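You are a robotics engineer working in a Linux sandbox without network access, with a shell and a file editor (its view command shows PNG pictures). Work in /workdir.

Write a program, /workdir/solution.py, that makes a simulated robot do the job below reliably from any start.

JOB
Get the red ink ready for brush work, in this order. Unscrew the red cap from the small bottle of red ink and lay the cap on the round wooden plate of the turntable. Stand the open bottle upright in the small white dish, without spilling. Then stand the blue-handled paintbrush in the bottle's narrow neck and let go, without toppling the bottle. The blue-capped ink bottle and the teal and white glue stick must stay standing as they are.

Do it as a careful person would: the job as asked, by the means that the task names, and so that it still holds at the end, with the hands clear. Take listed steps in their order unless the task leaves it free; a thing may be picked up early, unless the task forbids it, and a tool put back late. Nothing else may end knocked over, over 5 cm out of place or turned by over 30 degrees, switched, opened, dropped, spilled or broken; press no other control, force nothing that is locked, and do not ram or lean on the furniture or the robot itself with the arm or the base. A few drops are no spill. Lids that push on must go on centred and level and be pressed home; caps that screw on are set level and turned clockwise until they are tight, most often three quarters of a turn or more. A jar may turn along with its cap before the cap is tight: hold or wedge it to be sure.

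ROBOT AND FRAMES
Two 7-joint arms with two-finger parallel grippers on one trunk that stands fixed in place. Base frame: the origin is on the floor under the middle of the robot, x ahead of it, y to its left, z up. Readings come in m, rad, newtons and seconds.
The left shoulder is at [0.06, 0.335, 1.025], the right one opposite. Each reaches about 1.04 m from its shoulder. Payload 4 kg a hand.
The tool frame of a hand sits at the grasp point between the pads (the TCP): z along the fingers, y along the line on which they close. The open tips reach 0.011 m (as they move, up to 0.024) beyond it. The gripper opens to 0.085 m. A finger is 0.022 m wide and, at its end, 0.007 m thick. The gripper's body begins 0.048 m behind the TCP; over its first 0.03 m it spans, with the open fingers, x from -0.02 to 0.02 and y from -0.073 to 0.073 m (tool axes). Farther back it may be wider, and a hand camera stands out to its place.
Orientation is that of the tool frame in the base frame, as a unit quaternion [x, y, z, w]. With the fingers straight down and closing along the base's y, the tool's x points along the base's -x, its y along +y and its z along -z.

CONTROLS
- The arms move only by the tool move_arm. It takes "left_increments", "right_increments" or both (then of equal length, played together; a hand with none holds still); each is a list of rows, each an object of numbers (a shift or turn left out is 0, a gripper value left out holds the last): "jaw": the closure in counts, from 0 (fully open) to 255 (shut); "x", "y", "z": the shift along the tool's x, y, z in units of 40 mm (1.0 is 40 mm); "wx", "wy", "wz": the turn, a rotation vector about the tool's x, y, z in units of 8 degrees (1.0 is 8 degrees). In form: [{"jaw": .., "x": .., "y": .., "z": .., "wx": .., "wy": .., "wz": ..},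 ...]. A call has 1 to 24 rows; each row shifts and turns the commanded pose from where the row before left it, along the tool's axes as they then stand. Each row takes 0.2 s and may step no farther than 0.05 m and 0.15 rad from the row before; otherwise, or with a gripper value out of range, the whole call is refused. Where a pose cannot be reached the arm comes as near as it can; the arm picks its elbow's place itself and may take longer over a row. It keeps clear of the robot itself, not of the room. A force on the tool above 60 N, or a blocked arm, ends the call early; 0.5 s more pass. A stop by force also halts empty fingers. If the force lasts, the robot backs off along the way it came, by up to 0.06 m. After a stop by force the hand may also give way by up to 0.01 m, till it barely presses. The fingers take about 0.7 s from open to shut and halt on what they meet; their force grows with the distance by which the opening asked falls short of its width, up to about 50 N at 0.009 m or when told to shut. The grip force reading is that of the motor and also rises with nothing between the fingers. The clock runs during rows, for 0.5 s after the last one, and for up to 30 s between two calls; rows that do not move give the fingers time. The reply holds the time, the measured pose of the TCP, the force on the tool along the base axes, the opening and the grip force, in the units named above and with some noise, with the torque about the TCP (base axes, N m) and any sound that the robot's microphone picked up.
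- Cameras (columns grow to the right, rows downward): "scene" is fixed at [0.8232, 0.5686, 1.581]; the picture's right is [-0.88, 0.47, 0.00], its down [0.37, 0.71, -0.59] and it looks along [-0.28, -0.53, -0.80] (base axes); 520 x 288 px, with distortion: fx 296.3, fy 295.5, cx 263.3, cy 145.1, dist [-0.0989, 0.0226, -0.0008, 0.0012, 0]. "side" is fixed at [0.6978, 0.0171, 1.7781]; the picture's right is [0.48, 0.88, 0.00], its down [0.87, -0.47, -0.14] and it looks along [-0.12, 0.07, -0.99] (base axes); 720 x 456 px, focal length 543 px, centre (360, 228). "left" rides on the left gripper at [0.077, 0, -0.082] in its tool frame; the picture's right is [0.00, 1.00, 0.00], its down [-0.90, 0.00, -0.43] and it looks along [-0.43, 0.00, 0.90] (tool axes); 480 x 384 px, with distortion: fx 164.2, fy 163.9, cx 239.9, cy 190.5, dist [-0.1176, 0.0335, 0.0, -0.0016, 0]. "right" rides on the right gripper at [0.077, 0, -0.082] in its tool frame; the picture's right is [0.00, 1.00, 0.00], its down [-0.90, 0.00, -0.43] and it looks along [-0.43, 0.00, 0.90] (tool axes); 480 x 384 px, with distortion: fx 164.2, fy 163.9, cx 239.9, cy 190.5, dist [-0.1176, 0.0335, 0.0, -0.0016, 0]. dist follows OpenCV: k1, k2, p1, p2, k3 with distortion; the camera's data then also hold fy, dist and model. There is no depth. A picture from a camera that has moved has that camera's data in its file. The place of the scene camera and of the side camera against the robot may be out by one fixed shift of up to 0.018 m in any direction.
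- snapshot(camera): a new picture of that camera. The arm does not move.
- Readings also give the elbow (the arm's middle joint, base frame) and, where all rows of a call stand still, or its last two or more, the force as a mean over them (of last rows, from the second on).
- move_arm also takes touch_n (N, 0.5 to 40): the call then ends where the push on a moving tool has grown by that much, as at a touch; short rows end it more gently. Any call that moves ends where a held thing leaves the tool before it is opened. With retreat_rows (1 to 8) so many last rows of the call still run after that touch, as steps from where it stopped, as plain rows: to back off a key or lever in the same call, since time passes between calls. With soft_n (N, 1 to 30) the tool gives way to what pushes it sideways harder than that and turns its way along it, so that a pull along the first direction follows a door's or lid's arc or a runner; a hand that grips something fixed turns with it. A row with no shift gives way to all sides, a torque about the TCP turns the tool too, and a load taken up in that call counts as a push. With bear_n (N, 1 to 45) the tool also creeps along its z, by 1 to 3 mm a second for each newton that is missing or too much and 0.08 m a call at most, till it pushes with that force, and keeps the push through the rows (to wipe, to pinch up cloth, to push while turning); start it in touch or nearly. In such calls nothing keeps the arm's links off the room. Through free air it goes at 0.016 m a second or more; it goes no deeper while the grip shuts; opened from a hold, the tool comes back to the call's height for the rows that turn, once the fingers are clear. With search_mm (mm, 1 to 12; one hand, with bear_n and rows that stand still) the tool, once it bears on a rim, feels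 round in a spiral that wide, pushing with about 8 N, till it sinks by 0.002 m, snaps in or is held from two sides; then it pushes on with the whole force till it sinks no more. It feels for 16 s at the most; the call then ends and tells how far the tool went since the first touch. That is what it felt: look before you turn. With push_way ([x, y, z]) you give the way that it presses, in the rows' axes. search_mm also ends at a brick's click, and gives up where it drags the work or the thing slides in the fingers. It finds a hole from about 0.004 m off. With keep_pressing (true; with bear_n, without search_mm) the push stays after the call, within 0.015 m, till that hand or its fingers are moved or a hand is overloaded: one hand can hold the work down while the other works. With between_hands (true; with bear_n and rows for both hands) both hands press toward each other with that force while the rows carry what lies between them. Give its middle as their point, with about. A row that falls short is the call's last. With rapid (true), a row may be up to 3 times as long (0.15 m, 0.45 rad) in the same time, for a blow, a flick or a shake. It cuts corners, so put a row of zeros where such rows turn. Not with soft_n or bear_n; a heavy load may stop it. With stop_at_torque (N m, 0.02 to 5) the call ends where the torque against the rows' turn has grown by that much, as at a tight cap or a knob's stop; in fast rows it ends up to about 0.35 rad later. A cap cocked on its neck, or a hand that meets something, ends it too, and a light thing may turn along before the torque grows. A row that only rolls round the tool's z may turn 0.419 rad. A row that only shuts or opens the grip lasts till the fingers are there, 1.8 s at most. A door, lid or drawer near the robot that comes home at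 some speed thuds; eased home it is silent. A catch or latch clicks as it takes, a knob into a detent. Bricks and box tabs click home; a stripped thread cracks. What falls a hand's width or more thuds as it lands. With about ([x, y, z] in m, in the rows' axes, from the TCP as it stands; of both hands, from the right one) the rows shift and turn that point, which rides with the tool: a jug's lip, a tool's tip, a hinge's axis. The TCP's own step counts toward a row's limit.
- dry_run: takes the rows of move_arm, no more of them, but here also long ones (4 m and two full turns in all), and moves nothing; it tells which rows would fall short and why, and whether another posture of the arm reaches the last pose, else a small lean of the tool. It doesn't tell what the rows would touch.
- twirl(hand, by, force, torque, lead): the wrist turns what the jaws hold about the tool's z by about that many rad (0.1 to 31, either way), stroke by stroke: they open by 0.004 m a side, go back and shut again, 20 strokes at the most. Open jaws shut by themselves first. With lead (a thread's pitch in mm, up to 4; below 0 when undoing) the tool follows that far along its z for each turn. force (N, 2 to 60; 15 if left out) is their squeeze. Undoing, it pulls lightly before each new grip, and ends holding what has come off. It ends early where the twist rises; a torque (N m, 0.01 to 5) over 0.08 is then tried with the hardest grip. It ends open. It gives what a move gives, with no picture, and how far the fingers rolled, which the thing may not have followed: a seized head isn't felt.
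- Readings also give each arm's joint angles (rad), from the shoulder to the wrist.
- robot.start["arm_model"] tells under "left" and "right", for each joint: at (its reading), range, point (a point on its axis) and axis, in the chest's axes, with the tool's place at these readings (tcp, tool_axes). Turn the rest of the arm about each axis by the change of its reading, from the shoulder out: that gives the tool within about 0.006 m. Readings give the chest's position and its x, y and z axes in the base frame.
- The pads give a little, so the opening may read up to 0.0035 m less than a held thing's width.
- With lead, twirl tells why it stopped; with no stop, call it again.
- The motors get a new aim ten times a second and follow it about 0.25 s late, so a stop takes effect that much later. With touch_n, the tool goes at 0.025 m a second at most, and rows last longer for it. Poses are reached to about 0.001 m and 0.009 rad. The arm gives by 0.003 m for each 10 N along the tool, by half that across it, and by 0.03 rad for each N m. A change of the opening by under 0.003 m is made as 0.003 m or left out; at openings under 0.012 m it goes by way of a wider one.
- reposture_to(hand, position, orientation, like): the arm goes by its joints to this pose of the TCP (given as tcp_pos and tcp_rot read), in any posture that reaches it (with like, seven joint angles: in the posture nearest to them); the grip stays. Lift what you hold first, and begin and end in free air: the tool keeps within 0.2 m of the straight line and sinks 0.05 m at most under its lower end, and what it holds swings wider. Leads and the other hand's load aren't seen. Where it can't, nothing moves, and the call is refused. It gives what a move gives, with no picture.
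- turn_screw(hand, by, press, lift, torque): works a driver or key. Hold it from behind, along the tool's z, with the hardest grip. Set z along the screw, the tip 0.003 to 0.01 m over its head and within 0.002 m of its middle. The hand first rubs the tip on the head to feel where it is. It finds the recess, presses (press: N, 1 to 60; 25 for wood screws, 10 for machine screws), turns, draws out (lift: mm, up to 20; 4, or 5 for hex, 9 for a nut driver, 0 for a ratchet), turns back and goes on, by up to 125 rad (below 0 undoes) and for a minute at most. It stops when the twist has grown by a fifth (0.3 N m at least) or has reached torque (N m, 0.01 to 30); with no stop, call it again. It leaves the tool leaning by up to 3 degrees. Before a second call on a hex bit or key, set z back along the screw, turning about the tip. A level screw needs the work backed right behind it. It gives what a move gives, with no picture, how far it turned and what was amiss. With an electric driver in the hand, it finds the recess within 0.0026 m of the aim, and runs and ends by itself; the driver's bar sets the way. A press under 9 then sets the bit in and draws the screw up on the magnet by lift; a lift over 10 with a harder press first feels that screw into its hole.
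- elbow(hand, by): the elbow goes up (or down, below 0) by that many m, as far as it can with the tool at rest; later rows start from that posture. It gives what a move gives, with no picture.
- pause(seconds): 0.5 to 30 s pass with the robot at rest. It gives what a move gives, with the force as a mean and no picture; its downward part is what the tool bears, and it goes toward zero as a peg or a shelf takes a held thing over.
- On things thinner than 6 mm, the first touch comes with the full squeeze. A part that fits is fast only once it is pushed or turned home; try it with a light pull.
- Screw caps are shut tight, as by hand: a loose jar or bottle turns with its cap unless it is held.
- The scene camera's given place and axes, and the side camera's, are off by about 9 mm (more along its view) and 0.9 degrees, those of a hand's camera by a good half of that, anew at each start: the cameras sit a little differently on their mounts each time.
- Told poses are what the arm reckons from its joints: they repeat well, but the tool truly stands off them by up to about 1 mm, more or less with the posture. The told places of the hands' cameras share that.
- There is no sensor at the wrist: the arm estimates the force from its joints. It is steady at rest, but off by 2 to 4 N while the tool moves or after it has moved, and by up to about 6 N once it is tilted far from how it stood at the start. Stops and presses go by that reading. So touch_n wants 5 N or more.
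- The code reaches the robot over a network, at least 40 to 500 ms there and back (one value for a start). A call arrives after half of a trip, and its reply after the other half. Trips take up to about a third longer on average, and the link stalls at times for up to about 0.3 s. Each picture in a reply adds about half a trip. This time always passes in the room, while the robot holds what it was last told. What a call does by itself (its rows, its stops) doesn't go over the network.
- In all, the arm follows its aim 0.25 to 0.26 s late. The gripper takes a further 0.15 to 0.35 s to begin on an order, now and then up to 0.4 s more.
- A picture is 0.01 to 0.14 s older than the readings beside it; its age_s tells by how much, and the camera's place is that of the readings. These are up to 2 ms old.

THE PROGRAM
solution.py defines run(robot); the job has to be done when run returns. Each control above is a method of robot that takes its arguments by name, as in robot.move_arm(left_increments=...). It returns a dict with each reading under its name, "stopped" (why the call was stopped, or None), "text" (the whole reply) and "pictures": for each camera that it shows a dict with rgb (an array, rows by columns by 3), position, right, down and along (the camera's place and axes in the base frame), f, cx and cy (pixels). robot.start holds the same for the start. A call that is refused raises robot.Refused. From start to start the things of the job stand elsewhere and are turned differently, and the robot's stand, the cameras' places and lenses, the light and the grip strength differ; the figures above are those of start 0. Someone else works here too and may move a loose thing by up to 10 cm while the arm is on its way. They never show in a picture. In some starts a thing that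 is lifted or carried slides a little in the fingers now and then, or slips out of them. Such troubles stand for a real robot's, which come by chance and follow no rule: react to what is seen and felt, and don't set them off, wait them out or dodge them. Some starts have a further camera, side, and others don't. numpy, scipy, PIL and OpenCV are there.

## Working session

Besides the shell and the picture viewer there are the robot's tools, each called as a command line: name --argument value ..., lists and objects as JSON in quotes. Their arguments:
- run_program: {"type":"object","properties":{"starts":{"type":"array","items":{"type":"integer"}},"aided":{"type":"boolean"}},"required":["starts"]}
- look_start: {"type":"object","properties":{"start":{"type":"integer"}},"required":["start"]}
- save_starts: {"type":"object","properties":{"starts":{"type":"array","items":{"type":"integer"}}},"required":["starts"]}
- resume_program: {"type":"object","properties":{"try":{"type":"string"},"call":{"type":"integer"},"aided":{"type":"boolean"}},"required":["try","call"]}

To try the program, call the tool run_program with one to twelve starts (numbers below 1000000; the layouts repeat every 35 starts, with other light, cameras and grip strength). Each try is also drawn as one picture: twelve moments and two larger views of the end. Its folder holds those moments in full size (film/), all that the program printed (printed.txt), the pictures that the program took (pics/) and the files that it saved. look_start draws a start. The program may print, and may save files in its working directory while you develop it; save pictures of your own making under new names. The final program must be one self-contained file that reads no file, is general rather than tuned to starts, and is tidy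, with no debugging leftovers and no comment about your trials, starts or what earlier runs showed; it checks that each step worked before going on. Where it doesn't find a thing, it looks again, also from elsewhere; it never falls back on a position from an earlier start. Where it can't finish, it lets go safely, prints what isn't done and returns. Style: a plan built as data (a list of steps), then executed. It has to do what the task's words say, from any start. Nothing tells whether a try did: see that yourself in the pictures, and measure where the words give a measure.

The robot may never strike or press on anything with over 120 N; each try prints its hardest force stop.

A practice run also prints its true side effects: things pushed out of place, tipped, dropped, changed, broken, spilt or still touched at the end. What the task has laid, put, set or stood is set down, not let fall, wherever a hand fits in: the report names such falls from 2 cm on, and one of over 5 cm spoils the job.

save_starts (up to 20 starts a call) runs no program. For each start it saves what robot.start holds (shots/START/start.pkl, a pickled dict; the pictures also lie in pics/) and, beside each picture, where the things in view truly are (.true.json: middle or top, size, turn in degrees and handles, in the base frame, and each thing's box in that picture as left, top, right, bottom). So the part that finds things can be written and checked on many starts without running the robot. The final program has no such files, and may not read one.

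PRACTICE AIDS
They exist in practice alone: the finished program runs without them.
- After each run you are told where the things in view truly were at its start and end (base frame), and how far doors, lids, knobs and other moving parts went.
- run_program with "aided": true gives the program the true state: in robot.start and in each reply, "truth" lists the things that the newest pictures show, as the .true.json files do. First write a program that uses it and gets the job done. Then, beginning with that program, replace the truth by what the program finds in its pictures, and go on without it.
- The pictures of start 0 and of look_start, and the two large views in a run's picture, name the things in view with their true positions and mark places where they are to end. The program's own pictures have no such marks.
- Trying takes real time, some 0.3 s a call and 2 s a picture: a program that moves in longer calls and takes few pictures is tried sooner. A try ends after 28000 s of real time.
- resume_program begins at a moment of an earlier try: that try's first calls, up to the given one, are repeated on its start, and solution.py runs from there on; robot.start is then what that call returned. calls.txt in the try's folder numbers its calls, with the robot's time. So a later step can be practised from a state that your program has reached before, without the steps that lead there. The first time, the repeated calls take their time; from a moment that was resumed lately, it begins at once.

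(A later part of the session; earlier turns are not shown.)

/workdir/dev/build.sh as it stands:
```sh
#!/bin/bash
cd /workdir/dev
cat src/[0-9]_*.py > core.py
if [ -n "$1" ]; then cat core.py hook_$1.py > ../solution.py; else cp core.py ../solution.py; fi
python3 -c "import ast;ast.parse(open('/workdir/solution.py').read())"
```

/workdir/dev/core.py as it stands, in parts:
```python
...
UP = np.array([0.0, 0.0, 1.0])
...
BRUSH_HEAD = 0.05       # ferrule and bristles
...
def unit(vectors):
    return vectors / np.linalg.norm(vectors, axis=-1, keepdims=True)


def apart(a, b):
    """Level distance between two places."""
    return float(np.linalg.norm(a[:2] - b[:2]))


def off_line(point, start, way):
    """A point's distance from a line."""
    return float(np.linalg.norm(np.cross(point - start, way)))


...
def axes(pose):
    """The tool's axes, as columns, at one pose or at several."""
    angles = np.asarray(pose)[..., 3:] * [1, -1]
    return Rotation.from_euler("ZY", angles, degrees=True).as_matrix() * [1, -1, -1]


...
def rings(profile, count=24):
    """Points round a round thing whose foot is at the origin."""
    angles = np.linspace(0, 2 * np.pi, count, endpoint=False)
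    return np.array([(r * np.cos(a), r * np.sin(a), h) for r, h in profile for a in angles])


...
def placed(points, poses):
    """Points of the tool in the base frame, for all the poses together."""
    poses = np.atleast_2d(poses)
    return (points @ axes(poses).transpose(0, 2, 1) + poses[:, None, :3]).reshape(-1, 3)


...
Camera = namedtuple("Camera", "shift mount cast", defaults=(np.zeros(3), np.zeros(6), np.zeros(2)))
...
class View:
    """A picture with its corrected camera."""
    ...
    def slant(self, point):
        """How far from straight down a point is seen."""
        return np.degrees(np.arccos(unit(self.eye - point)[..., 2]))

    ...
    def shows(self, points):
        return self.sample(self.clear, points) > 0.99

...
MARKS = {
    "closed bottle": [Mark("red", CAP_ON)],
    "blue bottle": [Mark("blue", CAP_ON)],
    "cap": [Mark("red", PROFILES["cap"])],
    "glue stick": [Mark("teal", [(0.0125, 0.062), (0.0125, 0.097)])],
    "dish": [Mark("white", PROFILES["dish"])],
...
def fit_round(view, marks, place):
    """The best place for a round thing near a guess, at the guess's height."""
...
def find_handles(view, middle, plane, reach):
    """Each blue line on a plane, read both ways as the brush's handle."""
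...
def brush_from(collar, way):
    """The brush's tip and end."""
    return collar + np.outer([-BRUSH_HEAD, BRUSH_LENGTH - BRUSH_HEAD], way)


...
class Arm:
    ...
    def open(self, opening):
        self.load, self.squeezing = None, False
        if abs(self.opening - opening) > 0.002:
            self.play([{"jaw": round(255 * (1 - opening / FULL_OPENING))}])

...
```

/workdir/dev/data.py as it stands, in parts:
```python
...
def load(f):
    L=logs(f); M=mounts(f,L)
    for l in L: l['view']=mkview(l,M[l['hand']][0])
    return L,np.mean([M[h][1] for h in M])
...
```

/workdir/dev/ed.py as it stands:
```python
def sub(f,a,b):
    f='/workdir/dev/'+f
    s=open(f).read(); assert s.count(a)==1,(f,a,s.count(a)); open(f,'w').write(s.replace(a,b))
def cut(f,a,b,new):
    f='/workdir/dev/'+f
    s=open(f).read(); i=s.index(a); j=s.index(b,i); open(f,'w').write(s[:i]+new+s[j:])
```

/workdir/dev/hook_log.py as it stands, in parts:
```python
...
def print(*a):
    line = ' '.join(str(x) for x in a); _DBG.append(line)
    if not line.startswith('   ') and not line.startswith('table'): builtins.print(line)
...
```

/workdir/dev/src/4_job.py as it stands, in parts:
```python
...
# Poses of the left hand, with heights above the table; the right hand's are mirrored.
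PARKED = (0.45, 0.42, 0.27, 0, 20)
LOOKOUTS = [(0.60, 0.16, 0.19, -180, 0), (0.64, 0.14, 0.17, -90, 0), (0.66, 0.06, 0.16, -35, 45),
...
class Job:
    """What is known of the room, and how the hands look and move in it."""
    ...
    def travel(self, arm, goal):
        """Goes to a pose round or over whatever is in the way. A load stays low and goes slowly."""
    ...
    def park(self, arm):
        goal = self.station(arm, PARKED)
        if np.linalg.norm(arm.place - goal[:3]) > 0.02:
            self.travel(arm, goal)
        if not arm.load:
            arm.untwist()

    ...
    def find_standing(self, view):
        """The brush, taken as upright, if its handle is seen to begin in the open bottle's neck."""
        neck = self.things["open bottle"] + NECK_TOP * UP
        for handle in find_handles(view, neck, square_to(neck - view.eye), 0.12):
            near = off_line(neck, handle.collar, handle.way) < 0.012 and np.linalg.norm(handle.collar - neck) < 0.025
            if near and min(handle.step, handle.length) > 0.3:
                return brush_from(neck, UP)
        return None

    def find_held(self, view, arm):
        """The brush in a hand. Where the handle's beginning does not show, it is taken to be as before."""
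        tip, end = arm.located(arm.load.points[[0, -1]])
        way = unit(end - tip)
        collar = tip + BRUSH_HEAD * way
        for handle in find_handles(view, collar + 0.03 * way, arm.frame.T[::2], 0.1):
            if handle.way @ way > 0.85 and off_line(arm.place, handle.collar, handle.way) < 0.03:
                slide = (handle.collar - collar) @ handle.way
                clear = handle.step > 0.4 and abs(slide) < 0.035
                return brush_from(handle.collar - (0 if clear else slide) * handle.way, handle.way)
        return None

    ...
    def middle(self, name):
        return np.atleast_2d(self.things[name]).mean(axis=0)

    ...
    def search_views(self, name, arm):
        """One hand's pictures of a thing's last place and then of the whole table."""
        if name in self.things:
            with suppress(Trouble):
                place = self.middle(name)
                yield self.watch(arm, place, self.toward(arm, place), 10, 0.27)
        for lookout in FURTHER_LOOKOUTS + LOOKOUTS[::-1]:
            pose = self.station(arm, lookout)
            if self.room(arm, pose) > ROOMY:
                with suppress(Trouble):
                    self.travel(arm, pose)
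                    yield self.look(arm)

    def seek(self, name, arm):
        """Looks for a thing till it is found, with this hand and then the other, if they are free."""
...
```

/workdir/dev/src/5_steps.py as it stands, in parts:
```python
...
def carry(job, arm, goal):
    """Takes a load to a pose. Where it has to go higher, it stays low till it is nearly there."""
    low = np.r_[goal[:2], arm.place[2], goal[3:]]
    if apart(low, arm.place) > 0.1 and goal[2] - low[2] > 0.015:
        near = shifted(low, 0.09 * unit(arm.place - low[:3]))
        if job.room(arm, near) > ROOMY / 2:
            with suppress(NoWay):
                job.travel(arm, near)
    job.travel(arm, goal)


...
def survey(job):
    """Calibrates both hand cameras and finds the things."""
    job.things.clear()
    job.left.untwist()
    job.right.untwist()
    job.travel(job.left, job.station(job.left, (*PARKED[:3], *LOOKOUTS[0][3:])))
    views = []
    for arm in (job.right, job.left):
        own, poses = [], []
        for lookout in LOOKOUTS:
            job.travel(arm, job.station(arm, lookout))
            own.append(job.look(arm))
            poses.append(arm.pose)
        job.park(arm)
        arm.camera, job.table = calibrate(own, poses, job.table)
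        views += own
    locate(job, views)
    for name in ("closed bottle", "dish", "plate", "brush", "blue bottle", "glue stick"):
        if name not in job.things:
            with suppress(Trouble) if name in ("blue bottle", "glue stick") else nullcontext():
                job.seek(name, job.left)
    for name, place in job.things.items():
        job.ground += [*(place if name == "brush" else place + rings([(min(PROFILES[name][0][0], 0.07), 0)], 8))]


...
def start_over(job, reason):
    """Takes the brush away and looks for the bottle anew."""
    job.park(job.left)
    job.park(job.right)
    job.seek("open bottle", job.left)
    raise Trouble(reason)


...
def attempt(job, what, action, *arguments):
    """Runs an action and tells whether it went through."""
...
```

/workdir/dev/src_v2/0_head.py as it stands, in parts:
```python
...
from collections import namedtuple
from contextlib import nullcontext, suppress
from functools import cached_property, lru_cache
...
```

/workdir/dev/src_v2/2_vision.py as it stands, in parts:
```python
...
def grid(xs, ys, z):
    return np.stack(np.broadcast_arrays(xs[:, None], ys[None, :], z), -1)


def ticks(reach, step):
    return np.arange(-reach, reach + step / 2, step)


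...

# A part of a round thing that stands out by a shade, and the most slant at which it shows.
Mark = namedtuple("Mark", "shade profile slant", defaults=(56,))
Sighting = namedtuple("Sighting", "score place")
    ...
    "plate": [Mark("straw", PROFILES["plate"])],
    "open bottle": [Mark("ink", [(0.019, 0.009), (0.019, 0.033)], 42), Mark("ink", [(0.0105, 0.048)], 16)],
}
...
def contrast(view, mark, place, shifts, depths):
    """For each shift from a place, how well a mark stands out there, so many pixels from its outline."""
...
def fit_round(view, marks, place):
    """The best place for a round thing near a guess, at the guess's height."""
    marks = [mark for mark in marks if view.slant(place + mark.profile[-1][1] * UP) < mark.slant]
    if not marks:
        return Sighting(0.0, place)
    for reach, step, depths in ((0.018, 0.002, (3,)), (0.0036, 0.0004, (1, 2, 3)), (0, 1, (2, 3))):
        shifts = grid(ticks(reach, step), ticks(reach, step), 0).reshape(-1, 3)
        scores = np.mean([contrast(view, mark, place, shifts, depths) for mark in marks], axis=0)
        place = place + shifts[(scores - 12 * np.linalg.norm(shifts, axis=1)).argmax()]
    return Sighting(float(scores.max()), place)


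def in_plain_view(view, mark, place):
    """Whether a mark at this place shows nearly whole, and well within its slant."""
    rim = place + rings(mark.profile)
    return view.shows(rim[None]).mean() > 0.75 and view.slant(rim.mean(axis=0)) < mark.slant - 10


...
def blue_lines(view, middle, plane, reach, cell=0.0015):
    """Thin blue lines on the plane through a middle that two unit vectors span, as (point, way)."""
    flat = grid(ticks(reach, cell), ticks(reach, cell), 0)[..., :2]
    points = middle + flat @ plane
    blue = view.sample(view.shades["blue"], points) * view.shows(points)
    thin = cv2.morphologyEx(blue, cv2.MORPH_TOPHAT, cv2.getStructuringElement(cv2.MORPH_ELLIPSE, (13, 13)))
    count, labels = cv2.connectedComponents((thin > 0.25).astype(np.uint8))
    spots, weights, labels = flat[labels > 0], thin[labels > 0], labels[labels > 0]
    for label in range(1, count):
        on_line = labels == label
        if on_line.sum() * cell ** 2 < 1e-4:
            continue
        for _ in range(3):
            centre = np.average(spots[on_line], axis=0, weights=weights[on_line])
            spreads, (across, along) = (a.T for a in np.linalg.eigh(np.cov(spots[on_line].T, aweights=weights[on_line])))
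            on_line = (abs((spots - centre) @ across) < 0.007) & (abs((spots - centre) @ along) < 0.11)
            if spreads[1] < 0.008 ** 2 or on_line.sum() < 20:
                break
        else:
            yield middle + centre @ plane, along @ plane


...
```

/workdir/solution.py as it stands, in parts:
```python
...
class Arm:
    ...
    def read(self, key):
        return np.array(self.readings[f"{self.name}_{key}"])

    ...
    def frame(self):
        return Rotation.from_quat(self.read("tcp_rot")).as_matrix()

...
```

```bash
cd /workdir; cat > dev/e16.py <<'E'
import sys; sys.path.insert(0,'dev')
from data import *
import core
out,held=pickle.load(open('dev/e15.pkl','rb'))
def V(pic,cam,clear):
    v=View(pic,Camera(*cam)); v.clear=clear.astype(np.float32); return v
if sys.argv[1]=='b':
    rng=np.random.default_rng(0); R=[]
    body,neck=MARKS['open bottle']
    variants={'now':[body,neck],'neck2':[body,neck,neck],'neck3':[body,neck,neck,neck],'neck20':[body,neck._replace(slant=20),neck._replace(slant=20)]}
    for f,n,who,b,pic,cam,clear in out:
        v=V(pic,cam,clear)
        if v.shows((b+rings(body.profile))[None]).mean()<.6: continue
        g=b+np.r_[rng.normal(0,.002,2),0]; r={}
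        for k,m in variants.items():
            s=fit_round(v,m,g); r[k]=(apart(s.place,b)*1000,s.score)
        R.append((v.slant(b+.048*UP),f[14:-8],n,who[:30],r))
    for lo,hi in ((0,8),(8,12),(12,16),(16,20),(20,30),(30,45)):
        S=[r for r in R if lo<=r[0]<hi]; print(lo,hi,len(S),{k:(np.median([r[4][k][0] for r in S]).round(1),np.max([r[4][k][0] for r in S]).round(1),np.min([r[4][k][1] for r in S]).round(2)) for k in variants} if S else '')
    for r in R:
        if max(x[0] for x in r[4].values())>3.5: print(round(r[0]),*r[1:4],{k:np.round(x,2).tolist() for k,x in r[4].items()})
else:
    for f,n,who,tb,pic,cam,clear,(pose,op,ld),bot in held:
        v=V(pic,cam,clear); tip,end=placed(ld[3][[0,-1]],pose); way=unit(end-tip); collar=tip+BRUSH_HEAD*way; F=axes(pose); c=[]
        for h in find_handles(v,collar+.03*way,F.T[::2],.1):
            if h.way@way>.85 and off_line(pose[:3],h.collar,h.way)<.03:
                slide=(h.collar-collar)@h.way; clear=h.step>.4 and abs(slide)<.035; br=brush_from(h.collar-(0 if clear else slide)*h.way,h.way)
                c.append((round(np.degrees(np.arccos(min(1,h.way@way))),1),round(slide*1000),round(h.step,2),round(h.length,2),None if tb is None else round(1000*np.linalg.norm(br.mean(0)-tb['centre']),1)))
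        if len(c)!=1 or c[0][-1] is None or c[0][-1]>3.5 or c[0][3]<.6: print(f[14:-8],n,who[:12],[tuple(map(lambda x:x if x is None else float(x),k)) for k in c])
E
python3 dev/e16.py h; time python3 dev/e16.py b | sed 's/np.float64//g'
```

```text
017_start15 25 stand_brush< [(0.1, 0.0, 0.61, 0.87, 1.0), (0.1, 0.0, 0.61, 0.87, 1.0)]
017_start16 27 stand_brush< [(0.0, 0.0, 0.75, 0.9, 3.3), (0.0, 0.0, 0.75, 0.9, 3.3)]
017_start17 25 stand_brush< [(0.4, -1.0, 0.57, 0.8, 0.7), (0.4, -1.0, 0.57, 0.8, 0.7)]
018_start18 28 stand_brush< [(0.0, -3.0, 0.67, 0.84, 4.3), (0.0, -3.0, 0.67, 0.84, 4.3)]
018_start19 26 stand_brush< [(0.3, 1.0, 0.58, 0.78, 1.1), (0.3, 1.0, 0.58, 0.78, 1.1)]
018_start20 30 stand_brush< [(0.8, 1.0, 0.71, 0.87, 0.5), (0.8, 1.0, 0.71, 0.87, 0.5)]
018_start21 30 stand_brush< [(0.7, 0.0, 0.63, 0.89, 1.0), (0.7, 0.0, 0.63, 0.89, 1.0)]
018_start22 25 stand_brush< [(0.5, 2.0, 0.66, 0.83, 2.1), (0.5, 2.0, 0.66, 0.83, 2.1)]
018_start23 27 stand_brush< [(0.5, 1.0, 0.74, 0.88, 2.9), (0.5, 1.0, 0.74, 0.88, 2.9)]
018_start24 25 stand_brush< [(1.3, 3.0, 0.48, 0.64, 6.0), (0.7, 3.0, 0.5, 0.67, 6.1)]
018_start25 28 stand_brush< [(1.1, 2.0, 0.5, 0.68, 3.7), (1.1, 2.0, 0.5, 0.68, 3.7)]
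018_start27 28 stand_brush< [(0.7, 4.0, 0.57, 0.8, 3.3), (0.6, 4.0, 0.57, 0.81, 2.8)]
018_start28 25 stand_brush< [(0.1, 1.0, 0.53, 0.74, 1.6), (0.1, 1.0, 0.53, 0.74, 1.6)]
018_start29 21 stand_brush< [(0.8, 0.0, 0.65, 0.92, 1.1), (0.8, 0.0, 0.65, 0.92, 1.1)]
018_start30 27 stand_brush< [(0.9, -2.0, 0.58, 0.85, 3.5), (0.9, -2.0, 0.58, 0.85, 3.5)]
019_start31 36 stand_brush< []
019_start31 39 stand_brush< [(1.8, 0.0, 0.62, 0.82, 1.1), (1.4, 0.0, 0.67, 0.85, 1.2)]
019_start33 39 stand_brush< []
019_start33 41 stand_brush< [(0.3, 1.0, 0.58, 0.84, 1.7), (0.2, 0.0, 0.58, 0.84, 1.7)]
019_start34 31 stand_brush< []
019_start34 33 stand_brush< [(0.2, -1.0, 0.78, 0.92, 3.0), (0.2, -1.0, 0.78, 0.92, 3.0)]
019_start35 32 stand_brush< []
019_start35 34 stand_brush< [(0.6, 1.0, 0.63, 0.85, 1.3), (0.6, 1.0, 0.63, 0.85, 1.3)]
019_start36 29 stand_brush< []
019_start36 31 stand_brush< [(1.7, -2.0, 0.63, 0.81, 2.6), (0.2, -2.0, 0.76, 0.92, 2.8)]
020_start37 25 stand_brush< [(4.4, 41.0, 0.19, 0.47, 3.2), (0.4, 0.0, 0.49, 0.79, 0.6)]
020_start38 29 stand_brush< [(0.1, -1.0, 0.74, 0.89, 0.8), (0.1, -1.0, 0.74, 0.89, 0.8)]
020_start39 31 stand_brush< [(0.4, 0.0, 0.72, 0.85, 2.9), (0.4, 0.0, 0.72, 0.85, 2.9)]
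020_start40 30 stand_brush< [(0.4, -2.0, 0.52, 0.76, 2.1), (0.4, -2.0, 0.52, 0.76, 2.1)]
020_start41 34 stand_brush< [(0.3, -4.0, 0.71, 0.91, 2.6), (0.3, -4.0, 0.71, 0.91, 2.6)]
020_start42 27 stand_brush< [(0.4, -1.0, 0.71, 0.82, 1.5), (0.4, -1.0, 0.71, 0.82, 1.5)]
020_start43 31 stand_brush< [(0.9, 1.0, 0.32, 0.61, 1.0), (0.9, 1.0, 0.32, 0.61, 1.0)]
020_start44 30 stand_brush< [(1.0, 1.0, 0.69, 0.86, 1.6), (1.0, 1.0, 0.69, 0.86, 1.6)]
021_start47 29 stand_brush< [(0.7, 0.0, 0.6, 0.84, 2.0), (0.7, 0.0, 0.6, 0.84, 2.0)]
021_start48 25 stand_brush< [(0.3, -1.0, 0.7, 0.88, 2.0), (0.3, -1.0, 0.7, 0.88, 2.0)]
021_start50 29 stand_brush< [(0.3, 0.0, 0.64, 0.91, 3.1), (0.3, 0.0, 0.64, 0.91, 3.3)]
021_start51 53 stand_brush< []
022_start45 32 views_of_hel [(1.1, 1.0, 0.85, 0.98, 0.8), (1.1, 1.0, 0.85, 0.98, 0.8)]
022_start45 33 stand_brush< [(0.2, 1.0, 0.63, 0.77, 0.8), (0.2, 1.0, 0.63, 0.77, 0.8)]
022_start46 31 stand_brush< [(0.5, -2.0, 0.48, 0.67, 3.6), (1.3, -2.0, 0.57, 0.81, 3.4)]
022_start49 30 stand_brush< [(0.9, 0.0, 0.58, 0.78, 1.6), (0.9, 0.0, 0.58, 0.78, 1.6)]
022_start51 31 stand_brush< [(0.3, 1.0, 0.66, 0.89, 1.3), (0.3, 1.0, 0.66, 0.89, 1.3)]
022_start52 29 stand_brush< [(0.0, 1.0, 0.57, 0.86, 3.3), (0.0, 1.0, 0.57, 0.86, 3.3)]
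022_start54 28 views_of_hel [(1.1, 4.0, 0.81, 0.96, 6.8), (1.1, 4.0, 0.81, 0.96, 6.8)]
022_start54 29 views_of_hel [(0.1, 1.0, 0.77, 0.94, 7.8), (0.1, 1.0, 0.77, 0.94, 7.8)]
022_start54 30 stand_brush< [(0.6, 1.0, 0.51, 0.61, 7.5), (0.6, 1.0, 0.51, 0.61, 7.5)]
022_start55 28 views_of_hel [(1.4, 2.0, 0.87, 0.98, 1.0), (1.4, 2.0, 0.87, 0.98, 1.0)]
022_start55 29 stand_brush< [(0.2, 0.0, 0.55, 0.75, 0.9), (0.2, 0.0, 0.55, 0.75, 0.9)]
023_start53 31 stand_brush< [(0.1, -2.0, 0.62, 0.79, 2.7), (0.1, -2.0, 0.62, 0.79, 2.7)]
023_start56 34 stand_brush< [(0.7, 0.0, 0.82, 0.92, 1.5), (0.7, 0.0, 0.82, 0.92, 1.5)]
023_start57 31 stand_brush< [(0.1, -2.0, 0.59, 0.82, 2.1), (0.1, -2.0, 0.59, 0.82, 2.1)]
023_start59 28 views_of_hel [(1.5, -4.0, 0.92, 0.95, 3.6), (1.5, -4.0, 0.92, 0.95, 3.6)]
023_start59 29 stand_brush< [(0.4, -2.0, 0.8, 0.9, 4.8), (0.4, -2.0, 0.8, 0.9, 4.8)]
023_start60 37 views_of_hel [(1.2, -1.0, 0.92, 0.99, 1.4), (1.2, -1.0, 0.92, 0.99, 1.4)]
023_start60 38 stand_brush< [(1.1, 0.0, 0.69, 0.88, 1.1), (1.1, 0.0, 0.69, 0.88, 1.1)]
023_start61 38 stand_brush< [(2.6, -1.0, 0.67, 0.79, 2.5), (2.0, -2.0, 0.68, 0.83, 2.7)]
023_start63 33 watch<search []
023_start63 34 views_of_hel [(0.3, -1.0, 0.93, 0.99, 1.7), (0.3, -1.0, 0.93, 0.99, 1.7)]
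023_start63 35 stand_brush< [(0.6, 0.0, 0.62, 0.84, 1.7), (0.6, 0.0, 0.62, 0.84, 1.7)]
026_start32 29 stand_brush< [(1.4, -1.0, 0.75, 0.88, 1.3), (1.3, 0.0, 0.75, 0.89, 1.0)]
026_start58 28 stand_brush< [(0.5, 2.0, 0.74, 0.85, 1.8), (0.5, 2.0, 0.74, 0.85, 1.8)]
026_start65 30 stand_brush< [(0.1, -1.0, 0.68, 0.87, 2.3), (0.1, -1.0, 0.68, 0.87, 2.3)]
026_start66 26 stand_brush< [(0.2, 2.0, 0.58, 0.77, 3.4), (0.3, 1.0, 0.58, 0.77, 3.1)]
026_start67 25 views_of_hel [(1.5, -2.0, 0.94, 0.99, 1.5), (1.6, -2.0, 0.93, 0.99, 1.6)]
026_start67 26 stand_brush< [(13.9, 67.0, 0.03, 0.38, 12.5), (0.9, 0.0, 0.69, 0.88, 1.2)]
026_start67 28 views_of_hel [(0.3, -1.0, 0.93, 0.98, 0.7), (0.4, 0.0, 0.91, 0.99, 0.8)]
026_start67 29 stand_brush< [(1.9, 1.0, 0.71, 0.84, 0.8), (1.0, 1.0, 0.74, 0.9, 0.9)]
026_start68 26 stand_brush< [(1.0, 0.0, 0.57, 0.81, 2.5), (0.4, 1.0, 0.58, 0.86, 2.6)]
0 8 75 {'now': ((1.0), (2.6), (0.63)), 'neck2': ((0.8), (2.6), (0.75)), 'neck3': ((0.8), (2.6), (0.81)), 'neck20': ((0.8), (2.6), (0.75))}
8 12 67 {'now': ((0.9), (7.5), (0.68)), 'neck2': ((0.9), (3.1), (0.79)), 'neck3': ((0.9), (2.5), (0.84)), 'neck20': ((0.9), (3.1), (0.79))}
12 16 81 {'now': ((0.9), (3.2), (0.64)), 'neck2': ((0.9), (3.4), (0.76)), 'neck3': ((0.9), (3.4), (0.82)), 'neck20': ((0.9), (3.4), (0.76))}
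16 20 11 {'now': ((3.6), (7.6), (0.59)), 'neck2': ((3.6), (7.6), (0.59)), 'neck3': ((3.6), (7.6), (0.59)), 'neck20': ((0.8), (5.1), (0.77))}
20 30 31 {'now': ((2.3), (5.0), (0.69)), 'neck2': ((2.3), (5.0), (0.69)), 'neck3': ((2.3), (5.0), (0.69)), 'neck20': ((2.3), (5.0), (0.69))}
30 45 62 {'now': ((3.2), (6.5), (0.49)), 'neck2': ((3.2), (6.5), (0.49)), 'neck3': ((3.2), (6.5), (0.49)), 'neck20': ((3.2), (6.5), (0.49))}
17 018_start20 20 stays<as_planned<close_in<take {'now': [3.77, 0.7], 'neck2': [3.77, 0.7], 'neck3': [3.77, 0.7], 'neck20': [0.38, 0.82]}
22 018_start20 23 stays<set_down<stand_bottle<at {'now': [4.0, 0.95], 'neck2': [4.0, 0.95], 'neck3': [4.0, 0.95], 'neck20': [4.0, 0.95]}
19 019_start34 29 see_held_brush<aim_brush<stand {'now': [7.57, 0.89], 'neck2': [7.57, 0.89], 'neck3': [7.57, 0.89], 'neck20': [0.76, 0.79]}
17 019_start36 17 stays<as_planned<close_in<take {'now': [3.62, 0.78], 'neck2': [3.62, 0.78], 'neck3': [3.62, 0.78], 'neck20': [1.68, 0.79]}
18 020_start40 22 watch<search_views<seek<stand_ {'now': [4.46, 0.77], 'neck2': [4.46, 0.77], 'neck3': [4.46, 0.77], 'neck20': [0.88, 0.84]}
19 020_start43 21 watch<search_views<seek<regrou {'now': [6.42, 0.59], 'neck2': [6.42, 0.59], 'neck3': [6.42, 0.59], 'neck20': [5.13, 0.77]}
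29 021_start45 27 watch<search_views<seek<regrou {'now': [3.88, 1.0], 'neck2': [3.88, 1.0], 'neck3': [3.88, 1.0], 'neck20': [3.88, 1.0]}
36 022_start45 30 stays<as_planned<close_in<grip {'now': [4.85, 0.93], 'neck2': [4.85, 0.93], 'neck3': [4.85, 0.93], 'neck20': [4.85, 0.93]}
27 022_start49 24 watch<search_views<seek<regrou {'now': [4.95, 0.99], 'neck2': [4.95, 0.99], 'neck3': [4.95, 0.99], 'neck20': [4.95, 0.99]}
18 022_start53 25 watch<search_views<seek<regrou {'now': [4.21, 0.96], 'neck2': [4.21, 0.96], 'neck3': [4.21, 0.96], 'neck20': [0.68, 0.95]}
29 023_start53 23 watch<search_views<seek<stand_ {'now': [3.8, 0.91], 'neck2': [3.8, 0.91], 'neck3': [3.8, 0.91], 'neck20': [3.8, 0.91]}
42 023_start61 34 stays<as_planned<close_in<grip {'now': [4.67, 0.98], 'neck2': [4.67, 0.98], 'neck3': [4.67, 0.98], 'neck20': [4.67, 0.98]}
23 023_start62 18 watch<search_views<seek<regrou {'now': [4.96, 0.75], 'neck2': [4.96, 0.75], 'neck3': [4.96, 0.75], 'neck20': [4.96, 0.75]}
39 023_start64 17 watch<search_views<seek<close_ {'now': [4.65, 0.7], 'neck2': [4.65, 0.7], 'neck3': [4.65, 0.7], 'neck20': [4.65, 0.7]}
39 023_start64 19 watch<search_views<seek<close_ {'now': [4.64, 0.74], 'neck2': [4.64, 0.74], 'neck3': [4.64, 0.74], 'neck20': [4.64, 0.74]}
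39 023_start64 21 watch<search_views<seek<close_ {'now': [3.54, 0.72], 'neck2': [3.54, 0.72], 'neck3': [3.54, 0.72], 'neck20': [3.54, 0.72]}
39 023_start64 23 watch<search_views<seek<close_ {'now': [4.79, 0.65], 'neck2': [4.79, 0.65], 'neck3': [4.79, 0.65], 'neck20': [4.79, 0.65]}
39 023_start64 25 watch<search_views<seek<close_ {'now': [5.17, 0.69], 'neck2': [5.17, 0.69], 'neck3': [5.17, 0.69], 'neck20': [5.17, 0.69]}
39 023_start64 27 watch<search_views<seek<close_ {'now': [4.74, 0.72], 'neck2': [4.74, 0.72], 'neck3': [4.74, 0.72], 'neck20': [4.74, 0.72]}
39 023_start64 29 watch<search_views<seek<close_ {'now': [4.54, 0.73], 'neck2': [4.54, 0.73], 'neck3': [4.54, 0.73], 'neck20': [4.54, 0.73]}
39 023_start64 31 watch<search_views<seek<close_ {'now': [4.69, 0.7], 'neck2': [4.69, 0.7], 'neck3': [4.69, 0.7], 'neck20': [4.69, 0.7]}
39 023_start64 33 watch<search_views<seek<close_ {'now': [5.48, 0.71], 'neck2': [5.48, 0.71], 'neck3': [5.48, 0.71], 'neck20': [5.48, 0.71]}
39 023_start64 35 watch<search_views<seek<close_ {'now': [5.37, 0.67], 'neck2': [5.37, 0.67], 'neck3': [5.37, 0.67], 'neck20': [5.37, 0.67]}
39 023_start64 39 watch<search_views<seek<close_ {'now': [4.07, 0.66], 'neck2': [4.07, 0.66], 'neck3': [4.07, 0.66], 'neck20': [4.07, 0.66]}
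38 023_start64 41 watch<search_views<seek<close_ {'now': [4.7, 0.66], 'neck2': [4.7, 0.66], 'neck3': [4.7, 0.66], 'neck20': [4.7, 0.66]}
39 023_start64 43 watch<search_views<seek<close_ {'now': [4.86, 0.68], 'neck2': [4.86, 0.68], 'neck3': [4.86, 0.68], 'neck20': [4.86, 0.68]}
39 023_start64 45 watch<search_views<seek<close_ {'now': [6.55, 0.72], 'neck2': [6.55, 0.72], 'neck3': [6.55, 0.72], 'neck20': [6.55, 0.72]}
39 023_start64 47 watch<search_views<seek<close_ {'now': [4.44, 0.75], 'neck2': [4.44, 0.75], 'neck3': [4.44, 0.75], 'neck20': [4.44, 0.75]}
39 023_start64 51 watch<search_views<seek<close_ {'now': [4.32, 0.7], 'neck2': [4.32, 0.7], 'neck3': [4.32, 0.7], 'neck20': [4.32, 0.7]}
39 023_start64 53 watch<search_views<seek<close_ {'now': [5.15, 0.68], 'neck2': [5.15, 0.68], 'neck3': [5.15, 0.68], 'neck20': [5.15, 0.68]}
39 023_start64 55 watch<search_views<seek<close_ {'now': [4.44, 0.73], 'neck2': [4.44, 0.73], 'neck3': [4.44, 0.73], 'neck20': [4.44, 0.73]}
39 023_start64 57 watch<search_views<seek<close_ {'now': [5.09, 0.7], 'neck2': [5.09, 0.7], 'neck3': [5.09, 0.7], 'neck20': [5.09, 0.7]}
39 023_start64 59 watch<search_views<seek<close_ {'now': [4.84, 0.71], 'neck2': [4.84, 0.71], 'neck3': [4.84, 0.71], 'neck20': [4.84, 0.71]}
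11 026_start67 27 watch<search_views<seek<start_ {'now': [7.51, 0.78], 'neck2': [0.59, 0.82], 'neck3': [0.59, 0.87], 'neck20': [0.59, 0.82]}
34 026_start68 18 watch<search_views<seek<stand_ {'now': [4.0, 0.94], 'neck2': [4.0, 0.94], 'neck3': [4.0, 0.94], 'neck20': [4.0, 0.94]}
real	0m49.776s
user	0m47.919s
sys	0m0.989s
```

```bash
cd /workdir/dev; python3 - <<'E'
from ed import *
V='src/2_vision.py'; J='src/4_job.py'; S='src/5_steps.py'
sub(V,'''# A part of a round thing that stands out by a shade, and the most slant at which it shows.
Mark = namedtuple("Mark", "shade profile slant", defaults=(56,))''','''# A part of a round thing that stands out by a shade, the most slant at which it shows, and how
# much it counts in placing the thing.
Mark = namedtuple("Mark", "shade profile slant weight", defaults=(56, 1))''')
sub(V,'Mark("ink", [(0.0105, 0.048)], 16)]','Mark("ink", [(0.0105, 0.048)], 20, 2)]')
cut(V,'    for reach, step, depths in ((0.018','def in_plain_view','''    for reach, step, depths in ((0.018, 0.002, (3,)), (0.0036, 0.0004, (1, 2, 3))):
        shifts = grid(ticks(reach, step), ticks(reach, step), 0).reshape(-1, 3)
        scores = np.average([contrast(view, mark, place, shifts, depths) for mark in marks],
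                            axis=0, weights=[mark.weight for mark in marks])
        place = place + shifts[(scores - 12 * np.linalg.norm(shifts, axis=1)).argmax()]
    score = np.mean([contrast(view, mark, place, np.zeros((1, 3)), (2, 3)) for mark in marks])
    return Sighting(float(score), place)


''')
sub(V,'''            spreads, (across, along) = (a.T for a in np.linalg.eigh(np.cov(spots[on_line].T, aweights=weights[on_line])))
''','''            spreads, ways = np.linalg.eigh(np.cov(spots[on_line].T, aweights=weights[on_line]))
            across, along = ways.T
''')
sub(J,'''        for handle in find_handles(view, collar + 0.03 * way, arm.frame.T[::2], 0.1):
''','''        handles = find_handles(view, collar + 0.03 * way, arm.frame.T[::2], 0.1)
        for handle in sorted(handles, key=lambda handle: -handle.length):
''')
sub(J,'PARKED = (0.45, 0.42, 0.27, 0, 20)','PARKED = (0.51, 0.44, 0.27, 0, 20)')
sub(J,'''            with suppress(Trouble):
                place = self.middle(name)''','''            with suppress(NoWay):
                place = self.middle(name)''')
sub(J,'''                with suppress(Trouble):
                    self.travel(arm, pose)''','''                with suppress(NoWay):
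                    self.travel(arm, pose)''')
sub(S,'''    for name in ("closed bottle", "dish", "plate", "brush", "blue bottle", "glue stick"):
        if name not in job.things:
            with suppress(Trouble) if name in ("blue bottle", "glue stick") else nullcontext():
                job.seek(name, job.left)
''','''    for bystander in ("blue bottle", "glue stick"):
        if bystander not in job.things:
            attempt(job, f"find the {bystander}", Job.seek, bystander, job.left)
    for name in ("closed bottle", "dish", "plate", "brush"):
        if name not in job.things:
            job.seek(name, job.left)
''')
sub('src/0_head.py','import nullcontext, suppress','import suppress')
sub(S,'''    """Takes the brush away and looks for the bottle anew."""
    job.park(job.left)
    job.park(job.right)
    job.seek("open bottle", job.left)
''','''    """Takes the brush away and looks for the bottle anew, the second time from right above it."""
    job.park(job.left)
    job.park(job.right)
    for _ in range(2):
        job.seek("open bottle", job.left)
''')
E
./build.sh; awk 'length>115{print FILENAME":"FNR": "length}' src/*.py; python3 - <<'E'
import ast,re,collections
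src=open('/workdir/solution.py').read(); t=ast.parse(src)
names=collections.Counter(re.findall(r'[A-Za-z_]\w*',src))
for n in ast.walk(t):
    if isinstance(n,(ast.FunctionDef,ast.ClassDef)) and names[n.name]<2: print('unused',n.name)
    if isinstance(n,ast.Assign):
        for x in ast.walk(n):
            if isinstance(x,ast.Name) and isinstance(x.ctx,ast.Store) and names[x.id]<2: print('unused',x.id)
    if isinstance(n,(ast.Import,ast.ImportFrom)):
        for a in n.names:
            if names[a.asname or a.name]<2: print('unused import',a.name)
for f in ast.walk(t):
    if isinstance(f,ast.FunctionDef):
        st={x.id for x in ast.walk(f) if isinstance(x,ast.Name) and isinstance(x.ctx,ast.Store)}|{a.arg for a in f.args.args}
        ld={x.id for x in ast.walk(f) if isinstance(x,ast.Name) and isinstance(x.ctx,ast.Load)}
        if st-ld-{'_','self'}: print(f.name,st-ld-{'_','self'})
E
```

```text
src/4_job.py:191: 117
unused run
```

```bash
cd /workdir/dev; python3 - <<'E'
from ed import *
sub('src/4_job.py','''            near = off_line(neck, handle.collar, handle.way) < 0.012 and np.linalg.norm(handle.collar - neck) < 0.025
            if near and min(handle.step, handle.length) > 0.3:''','''            in_line = off_line(neck, handle.collar, handle.way) < 0.012
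            if in_line and np.linalg.norm(handle.collar - neck) < 0.025 and min(handle.step, handle.length) > 0.3:''')
E
./build.sh log; rm -rf src_v2; cp -r src src_v3
```

```text
(no output)
```

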